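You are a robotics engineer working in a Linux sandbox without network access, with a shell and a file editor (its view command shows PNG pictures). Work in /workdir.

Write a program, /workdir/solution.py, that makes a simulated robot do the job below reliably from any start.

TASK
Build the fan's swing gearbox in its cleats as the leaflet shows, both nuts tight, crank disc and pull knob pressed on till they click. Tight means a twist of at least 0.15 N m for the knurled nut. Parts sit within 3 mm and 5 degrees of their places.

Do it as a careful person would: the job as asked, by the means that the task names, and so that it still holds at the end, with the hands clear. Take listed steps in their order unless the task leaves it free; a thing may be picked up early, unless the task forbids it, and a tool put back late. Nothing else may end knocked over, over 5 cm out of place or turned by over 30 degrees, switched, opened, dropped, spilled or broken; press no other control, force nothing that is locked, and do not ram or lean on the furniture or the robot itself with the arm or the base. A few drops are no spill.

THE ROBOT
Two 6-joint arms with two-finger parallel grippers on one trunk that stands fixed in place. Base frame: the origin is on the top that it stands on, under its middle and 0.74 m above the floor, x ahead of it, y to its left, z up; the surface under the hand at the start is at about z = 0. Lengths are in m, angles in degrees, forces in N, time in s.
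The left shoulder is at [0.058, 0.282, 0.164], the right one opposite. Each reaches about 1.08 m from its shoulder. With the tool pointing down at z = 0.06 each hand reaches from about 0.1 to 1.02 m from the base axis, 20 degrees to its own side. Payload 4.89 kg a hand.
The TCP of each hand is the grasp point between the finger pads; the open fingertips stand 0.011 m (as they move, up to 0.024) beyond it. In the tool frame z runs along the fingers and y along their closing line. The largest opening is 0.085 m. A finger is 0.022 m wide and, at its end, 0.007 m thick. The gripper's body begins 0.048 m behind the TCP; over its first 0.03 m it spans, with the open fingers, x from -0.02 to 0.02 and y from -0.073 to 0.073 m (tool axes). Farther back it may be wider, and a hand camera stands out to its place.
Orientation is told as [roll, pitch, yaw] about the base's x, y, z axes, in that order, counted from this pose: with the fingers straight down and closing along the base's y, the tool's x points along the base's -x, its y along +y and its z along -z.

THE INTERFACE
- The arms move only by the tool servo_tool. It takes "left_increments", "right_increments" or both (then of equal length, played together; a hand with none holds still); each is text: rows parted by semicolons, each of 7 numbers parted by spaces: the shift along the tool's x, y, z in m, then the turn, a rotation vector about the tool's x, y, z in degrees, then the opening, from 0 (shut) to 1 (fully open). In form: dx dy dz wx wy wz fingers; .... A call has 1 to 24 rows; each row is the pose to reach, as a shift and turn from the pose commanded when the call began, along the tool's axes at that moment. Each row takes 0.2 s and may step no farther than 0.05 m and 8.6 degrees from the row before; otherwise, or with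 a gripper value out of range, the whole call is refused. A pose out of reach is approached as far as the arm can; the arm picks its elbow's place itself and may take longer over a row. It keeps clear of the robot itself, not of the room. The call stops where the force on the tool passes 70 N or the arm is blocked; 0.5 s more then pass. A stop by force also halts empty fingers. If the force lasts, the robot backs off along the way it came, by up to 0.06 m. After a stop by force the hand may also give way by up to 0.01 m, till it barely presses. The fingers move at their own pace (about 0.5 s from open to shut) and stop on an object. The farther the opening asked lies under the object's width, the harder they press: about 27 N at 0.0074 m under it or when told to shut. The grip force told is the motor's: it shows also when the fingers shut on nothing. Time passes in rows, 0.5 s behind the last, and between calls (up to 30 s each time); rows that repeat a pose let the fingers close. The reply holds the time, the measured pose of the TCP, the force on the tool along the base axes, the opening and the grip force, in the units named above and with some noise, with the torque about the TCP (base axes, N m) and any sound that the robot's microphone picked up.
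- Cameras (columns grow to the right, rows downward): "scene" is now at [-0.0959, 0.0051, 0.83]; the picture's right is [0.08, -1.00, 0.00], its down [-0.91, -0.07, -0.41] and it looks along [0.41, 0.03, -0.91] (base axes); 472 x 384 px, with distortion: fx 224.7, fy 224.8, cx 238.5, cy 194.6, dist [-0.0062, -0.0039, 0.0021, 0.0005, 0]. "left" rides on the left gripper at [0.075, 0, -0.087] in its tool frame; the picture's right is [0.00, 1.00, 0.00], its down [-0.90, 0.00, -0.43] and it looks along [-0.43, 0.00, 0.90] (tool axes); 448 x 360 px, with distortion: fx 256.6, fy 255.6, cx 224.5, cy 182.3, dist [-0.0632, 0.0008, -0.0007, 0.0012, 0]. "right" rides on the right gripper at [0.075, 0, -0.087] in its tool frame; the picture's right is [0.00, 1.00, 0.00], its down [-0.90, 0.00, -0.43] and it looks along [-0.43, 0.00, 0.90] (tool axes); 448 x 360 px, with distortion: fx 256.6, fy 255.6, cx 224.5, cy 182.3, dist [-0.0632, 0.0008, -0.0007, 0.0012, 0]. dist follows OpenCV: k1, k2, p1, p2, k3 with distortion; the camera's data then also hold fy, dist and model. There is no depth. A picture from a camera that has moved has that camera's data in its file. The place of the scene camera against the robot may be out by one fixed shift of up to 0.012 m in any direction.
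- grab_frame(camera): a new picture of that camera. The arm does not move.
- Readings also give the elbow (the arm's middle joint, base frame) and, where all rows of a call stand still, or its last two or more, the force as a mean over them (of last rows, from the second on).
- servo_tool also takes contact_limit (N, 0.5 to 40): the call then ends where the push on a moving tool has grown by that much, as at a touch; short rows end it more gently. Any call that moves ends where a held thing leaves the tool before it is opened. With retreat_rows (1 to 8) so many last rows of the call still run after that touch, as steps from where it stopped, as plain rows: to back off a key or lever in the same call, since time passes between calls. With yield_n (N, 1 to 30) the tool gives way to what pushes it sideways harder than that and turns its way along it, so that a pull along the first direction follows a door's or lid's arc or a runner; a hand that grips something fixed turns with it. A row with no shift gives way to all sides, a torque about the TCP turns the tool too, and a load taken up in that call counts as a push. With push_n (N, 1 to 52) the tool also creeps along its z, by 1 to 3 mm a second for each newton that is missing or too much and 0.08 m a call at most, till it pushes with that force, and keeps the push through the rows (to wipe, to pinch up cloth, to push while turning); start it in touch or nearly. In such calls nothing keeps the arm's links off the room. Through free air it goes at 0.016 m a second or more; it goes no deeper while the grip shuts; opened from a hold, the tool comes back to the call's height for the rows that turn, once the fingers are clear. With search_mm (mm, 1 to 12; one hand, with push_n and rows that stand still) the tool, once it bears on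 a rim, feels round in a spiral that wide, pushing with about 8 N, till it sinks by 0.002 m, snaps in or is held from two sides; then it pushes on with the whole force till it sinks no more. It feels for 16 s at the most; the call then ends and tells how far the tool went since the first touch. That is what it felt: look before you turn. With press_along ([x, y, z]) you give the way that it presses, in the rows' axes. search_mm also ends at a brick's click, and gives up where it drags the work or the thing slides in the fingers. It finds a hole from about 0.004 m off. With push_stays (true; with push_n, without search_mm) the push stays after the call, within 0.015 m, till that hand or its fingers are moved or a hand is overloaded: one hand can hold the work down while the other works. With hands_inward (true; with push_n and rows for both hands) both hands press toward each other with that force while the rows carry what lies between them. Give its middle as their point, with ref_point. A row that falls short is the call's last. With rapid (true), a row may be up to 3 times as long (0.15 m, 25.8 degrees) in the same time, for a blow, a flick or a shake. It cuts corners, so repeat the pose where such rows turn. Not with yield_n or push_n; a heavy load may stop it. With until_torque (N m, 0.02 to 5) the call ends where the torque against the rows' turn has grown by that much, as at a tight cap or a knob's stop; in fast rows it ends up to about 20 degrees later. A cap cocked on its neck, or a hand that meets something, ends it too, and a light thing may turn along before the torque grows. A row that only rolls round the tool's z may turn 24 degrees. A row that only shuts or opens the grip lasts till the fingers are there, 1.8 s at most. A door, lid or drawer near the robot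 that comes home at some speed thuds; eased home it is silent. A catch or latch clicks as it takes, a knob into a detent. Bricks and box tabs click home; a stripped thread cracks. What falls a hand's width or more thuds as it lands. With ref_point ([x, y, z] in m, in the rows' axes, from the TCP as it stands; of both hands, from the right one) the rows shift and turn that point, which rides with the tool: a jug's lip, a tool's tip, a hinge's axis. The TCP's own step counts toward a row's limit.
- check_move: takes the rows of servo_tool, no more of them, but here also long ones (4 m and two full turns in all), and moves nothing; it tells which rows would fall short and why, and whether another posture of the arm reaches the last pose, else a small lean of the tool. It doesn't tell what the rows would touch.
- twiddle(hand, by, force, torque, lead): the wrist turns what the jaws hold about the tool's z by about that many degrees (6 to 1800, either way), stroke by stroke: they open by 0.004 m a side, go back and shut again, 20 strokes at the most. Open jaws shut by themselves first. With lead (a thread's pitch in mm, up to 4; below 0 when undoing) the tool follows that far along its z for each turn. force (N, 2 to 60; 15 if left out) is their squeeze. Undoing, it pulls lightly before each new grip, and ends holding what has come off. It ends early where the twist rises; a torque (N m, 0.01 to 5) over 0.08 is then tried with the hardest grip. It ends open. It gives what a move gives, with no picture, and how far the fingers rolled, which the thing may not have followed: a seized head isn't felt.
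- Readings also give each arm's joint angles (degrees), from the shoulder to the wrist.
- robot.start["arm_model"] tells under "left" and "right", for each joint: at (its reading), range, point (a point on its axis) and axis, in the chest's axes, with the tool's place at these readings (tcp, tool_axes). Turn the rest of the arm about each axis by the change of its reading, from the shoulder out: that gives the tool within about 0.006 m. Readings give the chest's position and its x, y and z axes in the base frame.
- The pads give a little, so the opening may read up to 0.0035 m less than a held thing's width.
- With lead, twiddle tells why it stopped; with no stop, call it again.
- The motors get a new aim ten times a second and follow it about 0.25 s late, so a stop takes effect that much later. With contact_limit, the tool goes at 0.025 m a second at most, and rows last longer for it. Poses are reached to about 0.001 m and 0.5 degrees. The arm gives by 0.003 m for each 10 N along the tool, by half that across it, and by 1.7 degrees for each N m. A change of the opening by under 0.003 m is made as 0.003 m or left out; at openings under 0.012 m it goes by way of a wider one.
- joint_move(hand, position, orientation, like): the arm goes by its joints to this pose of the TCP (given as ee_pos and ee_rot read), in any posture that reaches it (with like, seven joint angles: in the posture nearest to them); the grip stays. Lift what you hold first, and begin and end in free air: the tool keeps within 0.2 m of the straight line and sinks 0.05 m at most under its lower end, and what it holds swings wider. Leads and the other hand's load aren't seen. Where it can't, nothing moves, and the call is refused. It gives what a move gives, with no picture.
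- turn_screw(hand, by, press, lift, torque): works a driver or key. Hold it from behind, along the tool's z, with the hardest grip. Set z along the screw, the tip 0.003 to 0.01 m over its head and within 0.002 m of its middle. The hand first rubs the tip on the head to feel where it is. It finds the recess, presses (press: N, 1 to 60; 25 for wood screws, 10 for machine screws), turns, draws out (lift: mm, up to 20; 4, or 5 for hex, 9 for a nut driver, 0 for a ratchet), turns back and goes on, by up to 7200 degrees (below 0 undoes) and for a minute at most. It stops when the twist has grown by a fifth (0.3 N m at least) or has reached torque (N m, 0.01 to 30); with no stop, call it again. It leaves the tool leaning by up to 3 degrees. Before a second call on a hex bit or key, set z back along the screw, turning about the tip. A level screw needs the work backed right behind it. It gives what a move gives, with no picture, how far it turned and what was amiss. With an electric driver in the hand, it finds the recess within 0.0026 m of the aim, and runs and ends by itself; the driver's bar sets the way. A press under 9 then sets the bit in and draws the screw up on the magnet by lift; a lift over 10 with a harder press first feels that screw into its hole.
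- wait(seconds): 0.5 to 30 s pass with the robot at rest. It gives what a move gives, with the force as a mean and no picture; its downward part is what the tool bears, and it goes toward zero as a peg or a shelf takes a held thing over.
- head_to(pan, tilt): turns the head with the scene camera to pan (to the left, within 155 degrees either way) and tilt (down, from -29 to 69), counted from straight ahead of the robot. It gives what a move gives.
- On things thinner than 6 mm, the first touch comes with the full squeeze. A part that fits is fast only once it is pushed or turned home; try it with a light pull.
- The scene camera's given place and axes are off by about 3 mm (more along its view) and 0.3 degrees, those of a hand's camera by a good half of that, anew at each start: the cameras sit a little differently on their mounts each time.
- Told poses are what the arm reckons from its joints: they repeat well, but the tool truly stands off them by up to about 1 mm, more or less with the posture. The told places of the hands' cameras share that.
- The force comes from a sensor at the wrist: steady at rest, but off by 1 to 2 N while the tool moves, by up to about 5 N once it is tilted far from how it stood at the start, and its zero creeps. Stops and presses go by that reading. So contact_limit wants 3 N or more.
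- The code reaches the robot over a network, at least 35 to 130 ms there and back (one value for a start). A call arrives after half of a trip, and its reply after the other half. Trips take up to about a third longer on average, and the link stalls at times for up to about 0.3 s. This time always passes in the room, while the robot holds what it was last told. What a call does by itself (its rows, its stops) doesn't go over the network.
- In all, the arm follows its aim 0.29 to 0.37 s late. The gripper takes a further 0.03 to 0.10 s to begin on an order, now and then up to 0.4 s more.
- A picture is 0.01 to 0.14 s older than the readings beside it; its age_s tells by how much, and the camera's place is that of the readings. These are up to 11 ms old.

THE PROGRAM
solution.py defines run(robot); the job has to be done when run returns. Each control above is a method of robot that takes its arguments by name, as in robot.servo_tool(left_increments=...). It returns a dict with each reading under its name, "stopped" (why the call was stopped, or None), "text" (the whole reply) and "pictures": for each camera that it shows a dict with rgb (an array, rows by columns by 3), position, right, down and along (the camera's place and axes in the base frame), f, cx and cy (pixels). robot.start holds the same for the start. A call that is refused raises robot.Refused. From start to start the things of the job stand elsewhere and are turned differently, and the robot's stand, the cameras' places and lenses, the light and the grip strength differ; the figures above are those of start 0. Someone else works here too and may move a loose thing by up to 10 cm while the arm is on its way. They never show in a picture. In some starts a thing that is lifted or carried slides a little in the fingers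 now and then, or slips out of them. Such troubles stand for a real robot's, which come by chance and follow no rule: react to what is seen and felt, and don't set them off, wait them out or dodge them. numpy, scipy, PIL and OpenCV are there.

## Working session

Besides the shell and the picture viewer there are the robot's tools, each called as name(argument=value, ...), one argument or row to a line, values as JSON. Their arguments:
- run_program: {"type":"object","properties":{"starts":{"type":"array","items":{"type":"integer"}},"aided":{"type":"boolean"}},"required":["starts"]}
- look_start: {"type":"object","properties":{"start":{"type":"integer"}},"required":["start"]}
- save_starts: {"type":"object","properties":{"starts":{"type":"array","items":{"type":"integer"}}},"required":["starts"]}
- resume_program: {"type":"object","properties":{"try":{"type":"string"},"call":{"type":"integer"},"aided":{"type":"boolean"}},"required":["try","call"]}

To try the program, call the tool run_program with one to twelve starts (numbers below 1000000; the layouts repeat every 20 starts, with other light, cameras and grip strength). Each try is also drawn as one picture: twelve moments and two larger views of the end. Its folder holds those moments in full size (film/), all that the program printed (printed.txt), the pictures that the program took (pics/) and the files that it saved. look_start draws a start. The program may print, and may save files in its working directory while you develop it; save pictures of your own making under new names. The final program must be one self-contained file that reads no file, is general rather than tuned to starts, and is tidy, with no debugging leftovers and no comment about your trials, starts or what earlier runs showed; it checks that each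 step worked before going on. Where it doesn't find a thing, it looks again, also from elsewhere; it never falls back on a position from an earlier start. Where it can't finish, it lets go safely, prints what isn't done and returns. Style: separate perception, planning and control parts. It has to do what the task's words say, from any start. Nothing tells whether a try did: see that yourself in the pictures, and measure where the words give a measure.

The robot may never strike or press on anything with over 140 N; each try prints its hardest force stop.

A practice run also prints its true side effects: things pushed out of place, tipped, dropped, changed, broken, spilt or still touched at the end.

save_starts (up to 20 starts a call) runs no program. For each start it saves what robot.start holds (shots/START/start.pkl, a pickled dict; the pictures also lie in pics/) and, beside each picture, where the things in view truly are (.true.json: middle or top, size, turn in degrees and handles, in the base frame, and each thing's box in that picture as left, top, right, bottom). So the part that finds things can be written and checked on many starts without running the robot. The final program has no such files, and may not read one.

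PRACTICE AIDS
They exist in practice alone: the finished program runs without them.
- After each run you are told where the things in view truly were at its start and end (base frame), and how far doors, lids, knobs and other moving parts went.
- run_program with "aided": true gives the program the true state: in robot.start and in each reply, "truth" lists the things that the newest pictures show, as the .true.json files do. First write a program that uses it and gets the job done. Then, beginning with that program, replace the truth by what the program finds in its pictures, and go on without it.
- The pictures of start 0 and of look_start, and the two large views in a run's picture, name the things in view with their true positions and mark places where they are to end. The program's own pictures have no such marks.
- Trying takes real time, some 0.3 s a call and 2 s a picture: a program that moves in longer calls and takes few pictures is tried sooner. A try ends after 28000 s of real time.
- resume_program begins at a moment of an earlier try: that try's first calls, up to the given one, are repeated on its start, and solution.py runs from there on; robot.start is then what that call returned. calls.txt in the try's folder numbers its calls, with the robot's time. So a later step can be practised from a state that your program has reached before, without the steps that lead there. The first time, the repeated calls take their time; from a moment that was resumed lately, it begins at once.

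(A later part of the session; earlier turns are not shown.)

```bash
cd /workdir; cat dev/src/4_planning.py dev/src/5_control.py
```

```text
# ======================================================================================================================
# Planning
# ======================================================================================================================

HEADROOM = 10.0       # kept over the tallest thing in travel
PICK_SPARE = 12.0     # by which the fingers are wider than a part when they go for it
RELEASE_SPARE = 5.0   # and when they let it go
MIN_CLEARANCE = 0.6
MAX_YAW = 140.0
MAX_TILT = 15.0       # beyond which a part counts as toppled


def between(start, goal, step):
    """Tool poses up to the goal in steps that a row allows. The wrist never turns the back way round."""
    (lean0, yaw0), (lean1, yaw1) = (lean_and_yaw(pose.R @ FINGERS_DOWN) for pose in (start, goal))
    angle = np.hypot(np.linalg.norm(lean1 - lean0), yaw1 - yaw0)
    count = max(1, int(np.ceil(max(np.linalg.norm(goal.p - start.p) / step, angle / 7.5) - 1e-6)))
    return [Pose(tool_axes(yaw0 + t * (yaw1 - yaw0), lean0 + t * (lean1 - lean0)), start.p + t * (goal.p - start.p))
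            for t in np.arange(1, count + 1) / count]


def routes(start, goal, hanging, floor):
    """Ways up, across and down on which the hanging points stay over the floor: straight, then wider of the robot."""
    level = floor - min((hanging @ pose.R[2]).min() for pose in [start, *between(start, goal, np.inf)])
    first, last = (pose.at_height(max(pose.p[2], level)) for pose in (start, goal))
    yield [first, last, goal]
    across = between(first, last, 20)
    for wider in (60, 120):
        yield [first, across[len(across) // 2].shifted([wider, 0, 0]), last, goal]


def view_poses(target, yaw, distance, floor, leans):
    """Tool poses that point the fingers, and so the camera, at a target: for each lean, away from the robot."""
    for lean in leans:
        axes = tool_axes(yaw, (0, lean, 0))
        pose = Pose(axes, target - axes[:, 2] * distance)
        too_low = floor - pose(hand(FULLY_OPEN).corners)[:, 2].min()
        yield pose.shifted(max(too_low, 0) * axes[:, 2] / axes[2, 2])


class Clutter:
    """The things near a place that the hand must keep off."""

    def __init__(self, bodies, place, level):
        points = np.vstack([body.pose(body.shape.skin) for body in bodies])
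        self.points, self.level = points[np.linalg.norm(points[:, :2] - place[:2], axis=1) < 130], level

    def clearance(self, tool, *openings):
        """How far the hand stays off the things, up to 5 mm; below zero if it meets one, or the board."""
        if min(tool(hand(opening).corners)[:, 2].min() for opening in openings) < self.level + 0.5:
            return -1.0
        local = tool.inverse()(self.points)
        return min(hand(opening).distance(local).min(initial=5.0) for opening in openings)


@dataclass(frozen=True, eq=False)
class Grasp:
    """A way to take a part and put it somewhere: the tool's pose at the pick and the part's pose at the end."""
    grip: Grip
    pick: Pose
    hold: Pose
    spare: float
    cost: float
    goal: Pose = None

    @property
    def put(self):
        return self.goal @ self.hold.inverse()


def holding_poses(body, grip, leans=(0,), shifts=(0,)):
    """Tool poses that hold a part, each with its cost. The fingers close on a level line and lean about it."""
    yaws = np.arange(-135, 136, 15.0)
    if grip.across is not None or body.pose.tilt > MAX_TILT:
        closing = np.cross(UP, body.pose.R[:, 2]) if grip.across is None else body.pose.R @ heading(grip.across)
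        yaws = wrapped(bearing(closing) + np.array([-90, 90] if abs(closing[2]) < 0.2 else []))
    for yaw, lean, shift in itertools.product(yaws[np.abs(yaws) <= MAX_YAW], leans, shifts):
        axes, pads = tool_axes(yaw, heading(yaw + 90) * lean), body.pose(grip.pads)
        tips = pads + 4 * axes[:, 2] + shift * heading(yaw)
        tips[2] = max(tips[2], body.bottom + 1.2 + 11 * abs(axes[2, 0]))
        aside, _, depth = (tips - pads) @ axes
        if abs(aside) < 7.5 and depth > 0:
            cost = abs(yaw) / 90 + abs(aside) / 3 + abs(lean) / 10 + max(0, 3 - depth)
            yield Pose(axes, tips - axes[:, 2] * fingertip(grip.width)), cost


def picks(bench, body, grip, leans=(0,), shifts=(0,)):
    """The grasps, still without a goal, that have room for the fingers where the part is."""
    others, itself = (Clutter(bodies, body.pose.p, bench.level) for bodies in (bench.bodies(without=body), [body]))
    for pose, cost in holding_poses(body, grip, leans, shifts):
        if itself.clearance(pose, grip.width + 2) < 0.3:
            continue
        for spare, penalty in ((min(PICK_SPARE, FULLY_OPEN - grip.width - 2), 0), (RELEASE_SPARE, 2)):
            room = others.clearance(pose, grip.width, grip.width + spare)
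            if room >= MIN_CLEARANCE:
                yield Grasp(grip, pose, pose.inverse() @ body.pose, spare, cost + penalty + (5 - room) / 2)
                break


def fitting_grasps(bench, step):
    """The upright grasps that have room both where the part is and on its seat, the best first.

    A part that would fit either way round stays the way round that it is laid out.
    """
    part, body, seat = step.part, bench.loose[step], bench.seat(step)
    if body.pose.tilt > MAX_TILT:
        return []
    at_seat, width = Clutter(bench.bodies(without=body), seat.p, bench.level), part.grip.width
    lies = body.pose.yaw - seat.yaw
    yaws = [lies - wrapped(lies, part.period)] if part.period else lies + np.arange(0, 360, 15)
    grasps, rooms = [], {}
    for pick, yaw in itertools.product(picks(bench, body, part.grip, shifts=(0, -3.5, 3.5)), yaws):
        grasp = replace(pick, goal=seat @ placed(yaw=yaw))
        key = put_yaw, _ = round(tool_yaw(grasp.put)), round(grasp.hold.p[0])
        if abs(put_yaw) <= MAX_YAW and key not in rooms:
            rooms[key] = at_seat.clearance(grasp.put, width, width + RELEASE_SPARE)
        if rooms.get(key, -1) >= MIN_CLEARANCE:
            swing = abs(put_yaw - tool_yaw(grasp.pick))
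            grasps.append(replace(grasp, cost=grasp.cost + (5 - rooms[key]) + abs(put_yaw) / 180 + swing / 40))
    return sorted(grasps, key=lambda grasp: grasp.cost)


def free_spots(bench, near, radius, without=None):
    """Bare places on the board, well apart: those roomy enough for a part and the fingers, the nearest first."""
    spots = bench.spots(20, margin=radius + 25)
    room = np.min([np.linalg.norm(spots[:, None, :2] - body.pose(body.shape.corners)[:, :2], axis=2).min(axis=1)
                   if body.shape.radius < 30 else body.distance(spots + 3 * UP) for body in bench.bodies(without)], axis=0)
    chosen = []
    for spot in sorted(spots[room > radius + 28], key=lambda spot: gap(spot, near)):
        if all(gap(spot, other) > 35 for other in chosen):
            chosen.append(spot)
    return chosen


def moving_grasps(bench, step, spots):
    """Grasps, leaning if need be, that set a part down at one of the spots; the best first.

    The part ends upright and turned as on its seat, as far as the wrist allows. One that lies upside down is first laid
    on its side.
    """
    part, body = step.part, bench.loose[step]
    tilt = body.pose.tilt
    leans = (0, -15, 15, -25, 25) if tilt < MAX_TILT else np.arange(-60, 61, 7.5)
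    left_over = 0 if tilt < 150 else min((y for _, y in part.topples), key=lambda y: abs(y - 90))
    clutters = [Clutter(bench.bodies(without=body), spot, bench.level) for spot in spots]
    grasps = []
    for rank, grip in enumerate(part.grips):
        for pick in picks(bench, body, grip, leans, (0, -4, 4, -7, 7) if tilt < MAX_TILT else (0,)):
            righting = lean_and_yaw(body.pose.R)[0] if tilt < 150 else pick.pick.R[:, 1] * (tilt - left_over)
            axes = turn(*-righting) @ body.pose.R
            wanted = wrapped(bench.seat(step).yaw - lean_and_yaw(axes)[1], part.period) if part.period else 0
            yaw = tool_yaw(Pose(axes @ pick.hold.R.T, spots[0]))
            swings = [np.clip(yaw + wanted, -MAX_YAW, MAX_YAW) - yaw] if tilt < MAX_TILT else np.arange(-135, 136, 45) - yaw
            for swing, (place, spot) in itertools.product(swings, enumerate(spots)):
                grasp = replace(pick, goal=placed(*spot) @ part.shape.resting(turn(z=swing) @ axes))
                if clutters[place].clearance(grasp.put, grip.width, grip.width + PICK_SPARE) >= MIN_CLEARANCE:
                    awkward = (180 - grasp.put.tilt) / 10 + abs(swing - wanted) / 90
                    grasps.append(replace(grasp, cost=grasp.cost + rank + place + awkward))
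    return sorted(grasps, key=lambda grasp: grasp.cost)


# ======================================================================================================================
# Control
# ======================================================================================================================

MAX_ROWS = 24


def tool_pose(reply, side):
    axes = Rotation.from_euler("xyz", reply[f"{side}_ee_rot"], degrees=True).as_matrix() @ FINGERS_DOWN
    return Pose(axes, np.array(reply[f"{side}_ee_pos"], float) * 1000)


class Arm:
    """One arm with its camera. `aim` is the pose last commanded, `pose` the one last measured."""

    def __init__(self, robot, side):
        self.robot, self.side = robot, side
        self.sign = 1 if side == "left" else -1
        self.clicked = False
        self.read(robot.start)
        self.aim, self.opening = self.pose, min(self.width, FULLY_OPEN)
        self.camera = Camera(robot.start["pictures"][side], self.pose)

    def read(self, reply):
        self.pose = tool_pose(reply, self.side)
        self.width = reply[f"{self.side}_gripper_width"] * 1000
        self.force = np.array(reply[f"{self.side}_force"], float)
        self.clicked |= bool(re.search(r"^heard:.*(snap|click)", reply["text"], re.MULTILINE))
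        return reply.get("stopped")

    def rows(self, poses):
        steps = [self.aim.inverse() @ pose for pose in poses]
        rows = [[*step.p / 1000, *rotation_vector(step.R), self.opening / FULLY_OPEN] for step in steps]
        return {f"{self.side}_increments": ";".join(" ".join(f"{value:.6f}" for value in row) for row in rows)}

    def reaches(self, *poses):
        """Whether the arm can go through these poses in straight lines."""
        corners = [pose for a, b in zip((self.aim, *poses), poses)
                   for pose in (between(a, b, 1e6)[len(between(a, b, 1e6)) // 2], b)]
        try:
            return "every row is in reach" in self.robot.check_move(**self.rows(corners))["text"]
        except self.robot.Refused:
            return False

    def play(self, poses, **options):
        """Plays the poses as rows and tells why the arm stopped, if it did."""
        for first in range(0, len(poses), MAX_ROWS):
            start, goal = self.aim, poses[first:first + MAX_ROWS][-1]
            stopped = self.read(self.robot.servo_tool(**self.rows(poses[first:first + MAX_ROWS]), **options))
            self.aim = goal
            if stopped and "row's line" in stopped:
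                way = unit(goal.p - start.p)
                self.aim = Pose(goal.R, start.p + way * (way @ (self.pose.p - start.p)))
            shift, angle = self.pose.off(self.aim)
            if shift > 4 or angle > 2:
                self.aim = self.pose
            if stopped:
                return stopped
        return None

    def move(self, *goals, step=40.0, rest=1, **options):
        poses = [pose for a, b in zip((self.aim, *goals), goals) for pose in between(a, b, step)]
        return self.play(poses + poses[-1:] * rest, **options)

    def set_fingers(self, opening):
        self.opening = float(np.clip(opening, 0, FULLY_OPEN))
        self.play([self.aim])

    def settle(self, goal, point=(0, 0, 0)):
        """Goes to the goal and trims the aim, in the steps that the motors take, till a point of the tool is right."""
        if self.move(goal):
            return False
        for _ in range(4):
            twist = np.round(rotation_vector(goal.R @ self.pose.R.T) * 1.4) / 2
            shift = np.round((goal(point) - Pose(turn(*twist) @ self.pose.R, self.pose.p)(point)) * 0.85)
            if not twist.any() and not shift.any():
                break
            self.move(Pose(turn(*twist) @ self.aim.R, self.aim.p + shift))
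        return True

    def descend(self, depth, limit, step=1.0):
        """Goes straight down and tells whether something stopped it with a push of `limit`."""
        return bool(self.move(self.aim.shifted(-depth * UP), step=step, contact_limit=limit))

    def rise(self, height, step=5.0):
        return self.move(self.aim.shifted(height * UP), step=step, rest=0)

    def twiddle(self, by, lead, torque):
        """Turns what is between the jaws, which end open. Gives how far they rolled and the twist that stopped them."""
        reply = self.robot.twiddle(hand=self.side, by=by, force=15, torque=torque, lead=lead)
        stopped = self.read(reply) or ""
        self.aim, self.opening = self.pose, min(self.width, FULLY_OPEN)
        told = re.search(r"([\d.]+) N m", stopped)
        twist = torque if "torque asked for" in stopped else float(told.group(1)) if told else 0.0
        return abs(float(reply.get("fingers rolled", 0))), twist

    def look(self, board):
        picture = self.robot.grab_frame(camera=self.side)["pictures"][self.side]
        return View(picture, self.camera, self.pose.p, self.width, board)
```

```bash
cd /workdir; cat dev/src/6_job.py
```

```text
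# ======================================================================================================================
# The job
# ======================================================================================================================

NUT_PITCH = 0.8
NUT_TORQUE = 0.25   # N m aimed at
NUT_TIGHT = 0.19    # N m that will do, with a margin over what is asked
MAX_SLIDE = 3.0     # in the fingers, beyond which a part is set down and taken anew
TRIES = 10
FEELING = [(0, 0), (0, 0), (1, 0), (-1, 0), (0, 1), (0, -1), (2, 1), (-2, -1), (-1, 2), (1, -2), (2, -1), (-2, 1)]


class Builder:
    """Works through the leaflet, one arm at a time; the other waits over its end of the board."""

    def __init__(self, robot):
        self.arms = [Arm(robot, "left"), Arm(robot, "right")]
        self.arm = None
        self.bench = None
        self.frames = {}    # for each arm, where it reckons the cleats to be
        self.held = None    # the load of the working arm
        self.done = []

    # ---- Getting about

    @property
    def floor(self):
        return max(body.top for body in self.bench.bodies()) + HEADROOM

    def route(self, goal):
        """A way to the goal, over everything, that the arm can go; None if there is none."""
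        arm, hanging = self.arm, hand(round(min(self.arm.width, FULLY_OPEN))).corners
        if self.held:
            hanging = np.vstack([hanging, self.held.pose(self.held.shape.corners)])
        return next((way for way in routes(arm.aim, goal, hanging, self.floor) if arm.reaches(*way)), None)

    def travel(self, goal):
        way = self.route(goal)
        return way is not None and not self.arm.move(*way)

    def park(self):
        side = self.bench.cleats.pose.p[1] + self.arm.sign * 300
        if not any(self.travel(Pose(tool_axes(0), np.array([x, side, 300.0]))) for x in (430, 480, 380)):
            raise Unfinished(f"the {self.arm.side} arm cannot get out of the way")

    def use(self, arm):
        if arm is not self.arm:
            if self.arm:
                self.park()
            self.arm = arm
            self.bench.shift_to(self.frames.get(arm, self.bench.cleats.pose))

    def arms_for(self, place):
        """Both arms, first the one on whose side a place lies."""
        return self.arms if place[1] > self.bench.case.pose.p[1] else self.arms[::-1]

    # ---- Looking

    def look(self):
        return self.arm.look(self.bench.spots(8))

    def look_at(self, target, yaws, distance=55, leans=(0, 15, 30)):
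        """Pictures of a target from those of the yaws that the arm can reach."""
        if self.arm.opening < FULLY_OPEN:
            self.arm.set_fingers(FULLY_OPEN)
        yaws = sorted(yaws, reverse=tool_yaw(self.arm.aim) > 0)
        return [self.look() for yaw in yaws
                if any(self.travel(pose) for pose in view_poses(target, yaw, distance, self.floor, leans))]

    def survey(self, distance=170):
        """Pictures of the working arm's half of the board."""
        frame, views = self.bench.cleats.pose, []
        toward = self.arm.sign * np.sign(frame.R[1, 0])
        for x, y, yaw in ((70, 50, 0), (100, 160, -30), (210, 140, 40), (225, 45, 0), (160, 40, -60)):
            views += self.look_at(frame([toward * x, y, 0]), [yaw * self.arm.sign], distance, (8, 20, 30))
        return views

    def find_bench(self):
        """Looks down from high up, farther and farther out, till the case shows."""
        table, views = grid(placed(z=20), (150, 600), (-280, 280), 8), []
        for arm in self.arms:
            arm.set_fingers(FULLY_OPEN)
        for x, y in ((300, 220), (450, 130), (300, 60), (520, 300)):
            for arm in self.arms:
                aside = Pose(tool_axes(0), np.array([430, arm.sign * 290, max(320, arm.pose.p[2])]))
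                if arm.reaches(aside):
                    arm.move(aside)
            for arm in self.arms:
                aside, pose = arm.aim, Pose(tool_axes(0, (0, 15, 0)), np.array([x, arm.sign * y, 310.0]))
                if arm.reaches(pose) and not arm.move(pose):
                    views.append(arm.look(table))
                    arm.move(aside)
            pose = find_case(views) if views else None
            if pose:
                return Bench(pose)
        raise Unfinished("the case was not found")

    def feel_board(self):
        """The board's height, by a touch of the shut fingers on a bare spot."""
        arm, bench = self.arm, self.bench
        arm.set_fingers(0)
        for spot in free_spots(bench, bench.case.pose([0, 0, 0]) + [60, arm.sign * 30, 0], 15):
            if self.travel(Pose(tool_axes(0), spot + (fingertip(0) + 40) * UP)):
                touched = arm.descend(34, 5, step=3) or arm.descend(12, 4, step=0.7)
                height = arm.pose.p[2] - fingertip(0)
                arm.rise(70, step=20)
                if touched and abs(height - bench.level) < 3:
                    return height
        raise Unfinished("the board is not where it seemed")

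    def prepare(self):
        """Finds the case and the parts, and calibrates each arm with its camera."""
        self.bench = bench = self.find_bench()
        for arm in self.arms[::-1]:
            self.use(arm)
            views = self.look_at(bench.case.pose([0, 0, 15]), (-70, 0, 70), 90)
            views += self.look_at(bench.case.pose([0, 0, 15]), (0,), 105, (22,))
            bench.shift_to(calibrate(views, bench.case.pose))
            wide = self.survey()
            bench.shift_to(calibrate(views + wide, bench.case.pose))
            bench.discover(wide)
            self.frames[arm] = calibrate(views + wide, bench.case.pose, self.feel_board())
            bench.shift_to(self.frames[arm])

    def measure(self, step, arm):
        """Measures a loose part from close by, and notes what has moved around it. None if the arm gets no view."""
        self.use(arm)
        views = self.look_at(self.bench.loose[step].centre, (-50, 0, 50))
        if len(views) < 2:
            return None
        found = self.bench.confirm(views, step) is not None
        self.bench.discover(views)
        return found and step in self.bench.loose

    def locate(self, step):
        """Finds and measures the step's part, searching ever more widely if it is not where it was."""
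        bench, surveys = self.bench, 0
        for _ in range(10):
            if step in bench.loose:
                near, far = self.arms_for(bench.loose[step].centre)
                found = self.measure(step, near)
                if found or (found is None and self.measure(step, far)):
                    return
            elif surveys < 4:
                self.use(self.arms[self.arm is self.arms[0]] if surveys % 2 else self.arm)
                if surveys == 2:
                    bench.dropped.add(step)
                bench.discover(self.survey(distance=170 if surveys < 2 else 120))
                surveys += 1
        raise Unfinished(f"the {step.part.name} was not found")

    def sits(self, step, proud=0.0, yaws=(-50, 0, 50)):
        """Looks at the case and notes where the step's part is. True if that is its seat, or at most `proud` over it."""
        bench = self.bench
        views = self.look_at(bench.case.pose([0, 0, 25]), yaws)
        if not views:
            raise Unfinished("the case cannot be looked at")
        bench.loose.pop(step, None)
        bench.fitted.pop(step, None)
        bench.follow_case(views)
        body, seat = bench.on_seat(views, step), bench.seat(step)
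        if body is None:
            bench.dropped.add(step)
            return False
        shift, angle = body.pose.off(seat.at_height(min(body.pose.p[2], seat.p[2] + proud)))
        right = shift < 2.2 and angle < 4.5
        (bench.fitted if right else bench.loose)[step] = body
        return right

    # ---- Handling

    def first_in_reach(self, grasps):
        """The first of the grasps whose pick and put the working arm reaches."""
        known = {}

        def in_reach(pose):
            key = tuple(np.round([*pose.p / 10, *pose.R[:2].ravel() * 10]))
            if key not in known:
                known[key] = self.route(pose) is not None
            return known[key]

        return next((grasp for grasp in grasps if in_reach(grasp.pick) and in_reach(grasp.put)), None)

    def holds(self):
        return self.held.grip.fits(self.arm.width)

    def let_go(self, opening):
        self.arm.set_fingers(opening)
        self.held = None
        self.arm.rise(12, step=3)
        self.arm.rise(max(0, self.floor + fingertip(0) - self.arm.pose.p[2]), step=20)

    def still_there(self, step):
        """A last look from over the part, since it may have been moved while the arm was on its way."""
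        views, known = [self.look()], self.bench.loose[step]
        others = self.bench.bodies(without=known)
        body = Body(known.shape, known.pose)
        fit(views, [body], (1, 1, 0.1, 0, 0, 1), others)
        return edge_support(views, body, others) > 0.3 and gap(body.pose.p, known.pose.p) < 2.5 \
            and not has_gone(views, step.part, known)

    def take(self, step, grasp, wary=True):
        """Takes the part and lifts it. False if it was not there to be taken, or did not stay in the fingers."""
        arm, body, grip = self.arm, self.bench.loose[step], grasp.grip
        opening = grip.width + grasp.spare
        arm.set_fingers(opening)
        above = grasp.pick.at_height(max(self.floor + fingertip(0), grasp.pick.p[2] + 10))
        if not self.travel(above) or (wary and not self.still_there(step)):
            return False
        if arm.descend(above.p[2] - grasp.pick.p[2] - 1, 6, step=3) or not arm.settle(grasp.pick, grasp.hold.p):
            self.let_go(opening)
            return False
        hold = arm.pose.inverse() @ body.pose
        arm.set_fingers(grip.width - 9)
        if not grip.fits(arm.width):
            self.let_go(max(arm.width + RELEASE_SPARE, opening))
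            return False
        if grip.across is not None:  # Flat faces square up between the pads.
            hold = Pose(grasp.hold.R, hold.p)
        self.held = Load(self.look(), step, grip, hold.shifted([0, -hold(grip.pads)[1], 0]))
        del self.bench.loose[step]
        return not arm.rise(12, step=3) and not arm.move(arm.aim.shifted(15 * UP)) and self.holds()

    def holds_well(self):
        """Whether the part still sits in the fingers about as it was gripped."""
        return self.holds() and self.held.follow(self.look()) and abs(self.held.slid) < MAX_SLIDE

    def lower(self, step, goal):
        """Lowers the held part onto its seat, feeling round where it does not go in at once."""
        arm, part = self.arm, step.part
        rest = goal.shifted(part.proud * UP)
        over = part.lead - part.proud + 3
        if not self.holds_well() or not self.travel(rest.shifted((over + 8) * UP) @ self.held.pose.inverse()):
            return False
        for x, y in FEELING:
            if not self.holds_well():
                return False
            hold = self.held.pose
            arm.settle(rest.shifted([x, y, over]) @ hold.inverse(), hold.p)
            unloaded = arm.force[2]
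            arm.descend(over + 1.5, part.push, step=0.7 if over < 22 else 1.5)
            left = arm.pose(hold.p)[2] - rest.p[2]
            if left < 1.3 and arm.force[2] - unloaded < part.push:
                return self.holds()
            arm.move(arm.aim.at_height(arm.pose.p[2] + over + 2 - left), step=3)
        return False

    def set_down(self, step, goal):
        """Sets the held part down on the board by touch."""
        arm, hold = self.arm, self.held.pose
        if not self.travel(goal.shifted(25 * UP) @ hold.inverse()) or not self.holds():
            return False
        arm.descend(15, 5, step=3) or arm.descend(18, 4)
        self.bench.loose[step] = Body(step.part.shape, (arm.pose @ hold).at_height(goal.p[2]))
        self.let_go(self.held.grip.width + PICK_SPARE)
        return True

    def put_aside(self, step):
        """Frees the hand. A part that has left it may have dropped onto its seat, so it is sought there first."""
        arm, bench, shape = self.arm, self.bench, step.part.shape
        if self.held and self.holds():
            pose = arm.pose @ self.held.pose
            axes = turn(z=pose.yaw) if pose.tilt < 40 else pose.R
            spots = free_spots(bench, pose.p + [80, arm.sign * 40, 0], shape.radius)
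            if any(self.holds() and self.set_down(step, placed(*spot) @ shape.resting(axes)) for spot in spots):
                return
            if self.holds():
                raise Unfinished(f"there is no place to set the {step.part.name} down")
        if self.held:
            self.let_go(max(arm.width, self.held.grip.width) + RELEASE_SPARE)
            bench.loose[step] = Body(shape, bench.seat(step))

    def move_away(self, step, side):
        """Moves a loose part to a free spot on one side of the case. False if the working arm has no way to do so."""
        bench, body = self.bench, self.bench.loose[step]
        spots = free_spots(bench, bench.case.pose.p + [90, side * 70, 0], body.shape.radius, without=body)
        spots = [spot for spot in spots if self.arms_for(spot)[0].sign == side][:3]
        grasp = self.first_in_reach(moving_grasps(bench, step, spots)) if spots else None
        if grasp and not (self.take(step, grasp) and self.set_down(step, grasp.goal)):
            self.put_aside(step)
        return grasp is not None

    def rearrange(self, step):
        """Makes way for a part that cannot go straight to its seat: moves it to a free spot, or else a neighbour."""
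        bench, arm, place = self.bench, self.arm, self.bench.loose[step].centre
        seated = Body(step.part.shape, bench.seat(step))
        side = arm.sign if any(self.route(pose) for pose, _ in holding_poses(seated, step.part.grip)) else -arm.sign
        if self.move_away(step, side):
            return
        near = sorted((gap(body.centre, place) - body.shape.radius, LEAFLET.index(other))
                      for other, body in bench.loose.items() if other is not step)
        options = [(LEAFLET[index], arm) for distance, index in near if distance < 50]
        for other, mover in options + [(step, self.arms[arm is self.arms[0]])]:
            if other in bench.loose and self.measure(other, mover) and self.move_away(other, side):
                return
        raise Unfinished(f"the {step.part.name} cannot be taken where it lies")

    # ---- Fastening

    def tighten(self, step):
        """Runs a nut down till it stops against the torque; one that binds early is backed off and started anew."""
        arm, part, seat = self.arm, step.part, self.bench.seat(step)
        width, proud = part.grip.width, self.bench.fitted[step].pose.p[2] - seat.p[2]
        arm.set_fingers(width + PICK_SPARE)
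        poses = [grasp.pick for grasp in sorted(picks(self.bench, self.bench.fitted[step], part.grip), key=lambda g: g.cost)]
        pose = next((pose for pose in poses if self.travel(pose.shifted(25 * UP))), None)
        tight = False
        if pose and not arm.descend(24, 6, step=3):
            for _ in range(8):
                arm.settle(Pose(pose.R, seat([0, 0, proud + part.grip.tip]) + fingertip(width) * UP))
                rolled, twist = arm.twiddle(1080, NUT_PITCH, NUT_TORQUE)
                proud = max(0.0, proud - rolled / 360 * NUT_PITCH)
                tight = twist >= NUT_TIGHT
                if tight and proud < 2.5:
                    break
                if tight:
                    arm.twiddle(-(part.proud - proud) / NUT_PITCH * 360 - 90, -NUT_PITCH, 2 * NUT_TORQUE)
                    arm.set_fingers(width + PICK_SPARE)
                    proud, tight = part.proud, False
        self.let_go(width + PICK_SPARE)
        return tight

    def press(self, most):
        """Presses down by short steps till a part clicks, or the push reaches `most`."""
        arm, unloaded = self.arm, self.arm.force[2]
        for _ in range(int(most / 5) + 3):
            if arm.clicked or arm.force[2] - unloaded > most:
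                break
            arm.move(arm.aim.shifted(-2 * UP), step=1)
        arm.move(arm.aim.at_height(arm.pose.p[2]), step=2)

    def press_on_top(self, step):
        """Presses a part home with the shut fingertips, beside the crank pin where there is one."""
        arm = self.arm
        top = self.bench.seat(step)([-4, 0, 13.8] if step.part is CRANK_DISC else [0, 0, 30])
        arm.set_fingers(0)
        if self.travel(Pose(tool_axes(wrapped(self.bench.case.pose.yaw + 90, 180)), top + (fingertip(0) + 12) * UP)):
            if arm.descend(14, 5):
                self.press(40)
            arm.rise(30)
        return arm.clicked

    # ---- The steps

    def bring(self, step, wary):
        """One try at bringing a measured part to its seat. A snap fit is pressed before the fingers let it go."""
        part = step.part
        grasp = self.first_in_reach(fitting_grasps(self.bench, step))
        if grasp is None:
            self.rearrange(step)
        elif self.take(step, grasp, wary) and self.lower(step, grasp.goal):
            if part.fastening == "snap":
                self.press(22)
            self.bench.loose[step] = Body(part.shape, self.bench.seat(step))
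            self.let_go(part.grip.width + RELEASE_SPARE)
        else:
            self.put_aside(step)

    def seat_part(self, step):
        """Brings the part to its seat, again and again till it is seen to sit there."""
        bench, part = self.bench, step.part
        for attempt in range(TRIES):
            if not bench.is_near_seat(step):
                self.locate(step)
            self.arm.clicked = False
            self.bring(step, wary=attempt < TRIES / 2)
            if bench.is_near_seat(step) and (self.sits(step, part.proud) or self.sits(step, part.proud, (-80, -25, 25, 80))):
                return
            if self.arm.clicked and part.fastening == "snap":
                raise Unfinished(f"the {part.name} has clicked but does not sit right")
        raise Unfinished(f"the {part.name} would not go on")

    def fasten(self, step):
        """Makes a seated part fast, if it is one that is and has not clicked yet."""
        part = step.part
        if not part.fastening or (part.fastening == "snap" and self.arm.clicked):
            return
        make_fast = self.tighten if part.fastening == "thread" else self.press_on_top
        if not any(make_fast(step) for _ in range(3)):
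            raise Unfinished(f"the {part.name} could not be made fast")
        if not (self.sits(step) or self.sits(step, yaws=(-80, -25, 25, 80))):
            raise Unfinished(f"the {part.name} is fast but does not sit right")

    def build(self):
        self.prepare()
        for step in LEAFLET:
            self.seat_part(step)
            self.fasten(step)
            self.done.append(step)
            print(f"{step.part.name}: fitted")

    def withdraw(self):
        """Leaves the hands empty and clear of the work."""
        if self.held:
            self.put_aside(self.held.step)
        if self.arm:
            self.park()


def run(robot):
    builder = Builder(robot)
    for stage in (builder.build, builder.withdraw):
        try:
            stage()
        except (Unfinished, robot.Refused) as trouble:
            print(f"Stopped: {trouble}.")
    left = [step.part.name for step in LEAFLET if step not in builder.done]
    print("Not done: " + ", ".join(left) + "." if left else "The gearbox is built.")
```

```bash
cd /workdir; cat dev/wrap.py dev/inject.py dev/off.py dev/ed.py dev/odd.py dev/build.sh; ls runs | tail -30
```

```text
# ---- development wrapper (logs pictures and truth)
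import pickle as _pk, time as _tm
np.set_printoptions(precision=1,suppress=True,linewidth=200)
_L=open('log.txt','w')
def _say(*a): print('%4.0f v%03d'%(_R.last['t'],_R.n-1),*a,file=_L,flush=True)
class _Log:
    def __init__(s,r): s._r=r; s.start=r.start; s.Refused=r.Refused; s.n=0; s.last=r.start; s.truth=[]; s.calls=0; _pk.dump(r.start,open('start.pkl','wb'))
    def __getattr__(s,name):
        f=getattr(s._r,name)
        def call(**kw):
            s.calls+=1
            rep=f(**kw)
            if name=='grab_frame':
                c=kw['camera']; s.truth=rep.get('truth') or []
                _pk.dump({'pic':rep['pictures'][c],'side':c,'pos':s.last[c+'_ee_pos'],'rot':s.last[c+'_ee_rot'],'w':s.last[c+'_gripper_width'],'truth':s.truth,'t':s.last['t'],'call':s.calls,'mount':[(a.camera.mount.R,a.camera.mount.p) for a in _B.arms if a.side==c][0],'held':_B.held and (_B.held.pose.R,_B.held.pose.p)},open('v%03d.pkl'%s.n,'wb')); s.n+=1
            elif 'left_ee_pos' in rep:
                s.last=rep
                ex=[l[:150] for l in rep['text'].split('\n') if not l.startswith(('t:','left','right','chest','head','strokes')) and 'changed by as much as was asked' not in l]
                if ex: _say('   >>',name,s.calls,ex)
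            return rep
        return call
def _tr(name,near):
    T=[t for t in _R.truth if name in t['name']]
    if not T: return ''
    t=min(T,key=lambda t:np.hypot(*(np.array(t['centre'][:2])*1000-near[:2])))
    return ' TRUE %s z%d yaw %d tilt %d'%([round(v*1000) for v in t['centre'][:2]],round(t['foot_top_z'][0]*1000),t['yaw'],t['tilt'])
def _ps(p): return '%s yaw %.1f tilt %.1f'%(p.p,p.yaw,p.tilt)
def _hook(owner,name,after):
    f=owner[name] if isinstance(owner,dict) else getattr(owner,name)
    def g(*a,**k):
        r=f(*a,**k); after(r,*a,**k); return r
    if isinstance(owner,dict): owner[name]=g
    else: setattr(owner,name,g)
def _q(views,b,col,others): return 'e%.2f c%.2f b%.2f'%(edge_support(views,b,others),colour_share(views,col,b.pose(b.shape.core)[None])[0],bare_share(views,b.surroundings()[None])[0])
_hook(globals(),'calibrate',lambda r,v,*a:len(a)>1 and _say('calib',_ps(r),'was z %.1f'%a[0].p[2],(v[0].camera.told.inverse()@v[0].camera.mount).p,len(v)))
_known={}
def _disc(r,s,v):
    global _known
    now={st.part.name.split()[-1]+str(LEAFLET.index(st)):b for st,b in s.loose.items()}
    new={k:b.pose.p[:2].round().astype(int).tolist()+([round(b.pose.tilt)] if b.pose.tilt>5 else []) for k,b in now.items() if _known.get(k) is not b}; gone=[k for k in _known if k not in now]
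    if new or gone or len(v)>3: _say('discover',new,'gone',gone)
_d0=Bench.discover
def _d(s,v):
    global _known; _known={st.part.name.split()[-1]+str(LEAFLET.index(st)):b for st,b in s.loose.items()}; _d0(s,v); _disc(None,s,v)
Bench.discover=_d
_hook(Bench,'confirm',lambda r,s,v,st:_say('confirm',st.part.name,len(v),r and _ps(r.pose)+' '+_q(v,r,st.part.colour,s.bodies())+_tr(st.part.name,r.pose.p)))
_hook(Bench,'on_seat',lambda r,s,v,st:_say('misfit',st.part.name,r and '%s %.1fdeg e%.2f c%.2f'%((s.seat(st).inverse()@r.pose).p,r.pose.off(s.seat(st))[1],edge_support(v,r,s.bodies()),colour_share(v,st.part.colour,r.core[None])[0]),'case',(s.cleats.pose.inverse()@s.case.pose).p[:2],'%.1f'%wrapped(s.case.pose.yaw-s.cleats.pose.yaw,180),_tr(st.part.name,s.seat(st).p)))
def _fo(r,s,v):
    p,w=s.contrasts(v,np.array([s.slid])); w=(w&s.shown)[0]
    _say('  slid',r,s.slid,'m%.2f'%np.corrcoef(p[0,w],s.pattern[0,w])[0,1],'est',_ps(v.tool@s.pose),_tr(s.step.part.name,v.tool.p))
_hook(Load,'follow',_fo)
_hook(Load,'__init__',lambda r,s,v,st,g,h:_say('  load d',s.gripped.p-h.p,rotation_vector(s.gripped.R@h.R.T),'e%.2f'%edge_support([v],Body(s.shape,v.tool@s.gripped)),'est',_ps(v.tool@s.pose),_tr(st.part.name,v.tool.p)))
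_hook(Builder,'take',lambda r,s,st,g,w=0:_say('take',r,st.part.name,'yaw %.0f -> %.0f'%(tool_yaw(g.pick),tool_yaw(g.put)),'lean %.0f -> %.0f'%(180-g.pick.tilt,180-g.put.tilt),'hold',g.hold.p,'w %.1f'%s.arm.width,'call',_R.calls))
_hook(Arm,'descend',lambda r,s,d,l,step=1:l>=8 and _B.held and _say('  descend',r,'foot',(_B.bench.case.pose.inverse()@s.pose@_B.held.pose).p,'F',s.force))
for _n in('lower','rearrange','put_aside','press_on_top','tighten','still_there','set_down'): _hook(Builder,_n,lambda r,s,*a,_n=_n:(r is not True or _n=='press_on_top') and _say(_n,r,'call',_R.calls))
_hook(Builder,'fasten',lambda r,s,st:_say('built',st.part.name,'call',_R.calls))
_init=Builder.__init__
def _i(s,r):
    global _B; _B=s; _init(s,r)
Builder.__init__=_i
_run=run
def run(robot):
    global _R; _R=_Log(robot); t=_tm.time(); c=_tm.process_time()
    import io,contextlib
    out=io.StringIO()
    with contextlib.redirect_stdout(out): _run(_R)
    _say(out.getvalue().replace(': fitted\n',', ')); print(out.getvalue().split('fitted\n')[-1],'real %.0f cpu %.0f'%(_tm.time()-t,_tm.process_time()-c))

# ---- development only: drops parts on purpose
_F={256.6: 19}
_PLAN=eval('{2:dict.fromkeys(range(12),0),5:dict.fromkeys(range(1,12),0),7:dict.fromkeys(range(3,12),0),8:dict.fromkeys(range(5,12),0),\n9:{4:45,11:45},10:{1:60,8:50},12:{2:-60,10:50},13:{5:70,11:-50},14:{6:70,9:-60},15:{3:60,10:-50}}')
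_done=set()
_lower=Builder.lower
def _inj(s,st,goal):
    plan=_PLAN.get(_F.get(round(_R.start['pictures']['left']['f'],2)),{}); i=LEAFLET.index(st)
    if i in plan and i not in _done:
        _done.add(i); a=s.arm; lean=plan[i]; here=a.aim; there=goal@s.held.pose.inverse()
        if lean==0:
            z=s.floor-(here@s.held.pose).p[2]+here.p[2]; d=(there.p-here.p)*[1,1,0]; f=np.clip(1-110/np.linalg.norm(d),0.05,0.5)
            a.move(here.at_height(z),here.at_height(z).shifted(d*f*.5),rest=0); a.opening=min(85,a.width+12); a.move(here.at_height(z).shifted(d*f),step=12)
        else:
            spot=free_spots(s.bench,s.bench.case.pose.p+[130,a.sign*110,0],45)[0]
            ax=tool_axes(tool_yaw(here),heading(tool_yaw(here)+90)*-lean); t=Pose(ax,spot)
            low=min(t(hand(round(a.width+12)).corners)[:,2].min(),(t@s.held.pose)(s.held.shape.corners)[:,2].min())
            t=t.shifted((spot[2]+8-low)*UP); t=t.shifted((spot-(t@s.held.pose).p)*[1,1,0])
            if s.travel(t): a.set_fingers(a.width+12); a.rise(60,step=20)
            else: _say('inject: no way')
        _say('INJECTED',st.part.name,lean)
    return _lower(s,st,goal)
Builder.lower=_inj
import sys,pickle,glob,cv2,numpy as np
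np.set_printoptions(precision=2,suppress=True,linewidth=200)
import os
src=''.join(open(f).read() for f in sorted(glob.glob('/workdir/dev/src/*.py')))
exec(compile(src,'src','exec'))
def load(run,pat='v*'):
    st=pickle.load(open(run+'/start.pkl','rb'))
    cams={s:Camera(st['pictures'][s],tool_pose(st,s)) for s in('left','right')}
    out=[]
    for f in sorted(glob.glob(run+'/'+pat+'.pkl')):
        d=pickle.load(open(f,'rb')); v=View(d['pic'],cams[d['side']],np.array(d['pos'])*1000,d['w']*1000,grid(placed(z=24),(150,480),(-250,280),6)); v.d=d; v.name=os.path.basename(f)[:-4]; v.side=d['side']; out.append(v)
    return out
SH={'worm shaft':WORM,'bearing block':BLOCK,'large crank gear':GEAR,'pinion spindle':SPINDLE,'worm wheel':WHEEL,'clutch ring':RING,'gearbox cover':COVER,'knurled nut':NUT,'crank disc':DISC,'pull knob':KNOB,'gear case':CASE}
def truths(v):
    return [(t['name'],Body(SH[t['name']],placed(t['centre'][0]*1000,t['centre'][1]*1000,t['foot_top_z'][0]*1000,t['yaw']))) for t in v.d['truth'] if t['name'] in SH]
def draw(v,bodies,sc=5,pad=8,full=False):
    pts=[v.pixels(b.pose(b.shape.outline(b.pose.inverse()(v.pose.p))[:,:3])) for b in bodies]
    uv=np.vstack(pts); lo=np.clip(uv.min(0)-pad,0,[440,350]).astype(int); hi=np.clip(uv.max(0)+pad,lo+5,[448,360]).astype(int)
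    if full: lo=np.array([0,0]); hi=np.array([448,360])
    rgb=v.d['pic']['rgb'].copy(); rgb[v.clear==0,0]=np.minimum(255,rgb[v.clear==0,0].astype(int)+50)
    im=cv2.resize(rgb[lo[1]:hi[1],lo[0]:hi[0],::-1].copy(),None,fx=sc,fy=sc,interpolation=cv2.INTER_CUBIC)
    for a,b in((uv-lo+.5)*sc-.5): cv2.circle(im,(int(round(a)),int(round(b))),1 if sc>3 else 0,(0,255,0),-1)
    return im[::-1,::-1]
def sheet(ims,W=1800,out='/tmp/a.png'):
    rows=[[]];w=0
    for i in ims:
        i=i[:,:W]
        if w+i.shape[1]>W: rows.append([]);w=0
        rows[-1].append(i);w+=i.shape[1]
    o=[]
    for r in rows:
        h=max(i.shape[0] for i in r); x=np.hstack([np.pad(i,((0,h-i.shape[0]),(0,0),(0,0))) for i in r]); o.append(np.pad(x,((0,0),(0,W-x.shape[1]),(0,0))))
    cv2.imwrite(out,np.vstack(o))

import re,copy
PARTS={('gearbox cover' if s.part.name=='cover' else s.part.name):s.part for s in LEAFLET}
def views_at(run,last,n):
    V=[]
    for k in range(last-n+1,last+1): V+=load(run,'v%03d'%k)
    for v in V: v.camera=V[-1].camera
    V[-1].camera.mount=Pose(*V[-1].d['mount'])
    return V
def all_truth(V):
    T={}
    for v in V:
        for n,b in truths(v): T[n,tuple(np.round(b.pose.p[:2]/8))]=(n,b)
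    out=[]
    for n,b in T.values():
        if not any(n==m and gap(b.pose.p,o.pose.p)<4 for m,o in out): out.append((n,b))
    return out
def events(run,word):
    for l in open(run+'/log.txt'):
        m=re.match(r'\s*\d+ v(\d+) +'+word+r' (.*)',l)
        if m: yield int(m.group(1)),m.group(2)
def fixed(run):
    c=[x for _,x in events(run,'calib')][-1]; v=[float(x) for x in re.findall(r'-?[\d.]+',c)[:4]]
    return placed(*v)
def sub(p,*pairs):
    p='/workdir/dev/src/'+p+'.py'; s=open(p).read()
    for a,b in pairs:
        assert s.count(a)==1,(p,a,s.count(a))
        s=s.replace(a,b)
    open(p,'w').write(s)
def block(p,start,end,new):
    p='/workdir/dev/src/'+p+'.py'; s=open(p).read(); i=s.index(start); j=s.index(end,i) if end else len(s)
    open(p,'w').write(s[:i]+new+s[j:])
import sys,re,numpy as np
# prints only the unusual lines of logs
for run in sys.argv[1:]:
    print('==',run); nd=0
    for l in open(run+'/log.txt'):
        l=l.rstrip(); v=[float(x) for m in re.findall(r'\[([-\d. e]+)\]',l) for x in m.split()]
        e=re.search(r' e(\d\.\d\d)',l); e=float(e.group(1)) if e else 1
        if 'load d' in l: odd=max(map(abs,v[:3]))>1.0 or max(map(abs,v[3:6]))>3 or e<0.45
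        elif ' slid ' in l:
            m=re.search(r'slid (\S+) (\S+) m(\S+)',l); odd=m.group(1)!='True' or abs(float(m.group(2)))>0.7 or not float(m.group(3))>0.35
            t=re.search(r'TRUE.* z(\d+)',l); odd|=bool(t) and abs(float(t.group(1))-v[2])>2
        elif 'misfit knurled' in l and 'None' not in l and np.hypot(*v[:2])<1.3 and 4<v[2]<6 and e>.5: odd=False
        elif 'misfit' in l: odd='None' in l or np.linalg.norm(v[:3])>1.3 or e<0.48 or float(re.search(r'([\d.]+)deg',l).group(1))>3.3
        elif 'confirm' in l: odd='None' in l or e<0.48 or float(re.search(r' c([\d.]+)',l).group(1))<0.42 or float(re.search(r' b([\d.]+)',l).group(1))<0.6
        elif 'descend' in l: nd+=1; odd='True' in l or nd>1 or v[-1]>9
        elif 'take' in l: nd=0; odd='take True' not in l
        elif 'discover' in l: odd=int(l[6:9] if l[5]=='v' else 99)>19
        elif 'calib' in l: odd=False
        elif '>>' in l: odd=not re.search(r"\['fingers rolled: (9\d\d|10\d\d).0'\]|\['heard: snap'\]|\d\.0', 'stopped: the twist at the wrist rose to the torque asked",l)
        elif 'built' in l or not l: odd=False
        else: odd=True
        if odd: print(l[:200])
cd /workdir; if [ "$1" = clean ]; then cat dev/src/*.py > solution.py; else cat dev/src/*.py dev/wrap.py > solution.py; fi; python -m py_compile solution.py && (python -m pyflakes solution.py 2>/dev/null | head -5; true)
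019_start12
019_start5
019_start6
019_start7
019_start8
019_start9
020_start1
020_start11
020_start13
020_start14
020_start15
020_start16
020_start17
020_start18
020_start19
020_start3
020_start4
020_start6
021_start1
021_start10
021_start12
021_start13
021_start14
021_start15
021_start17
021_start2
021_start5
021_start7
021_start8
021_start9
```

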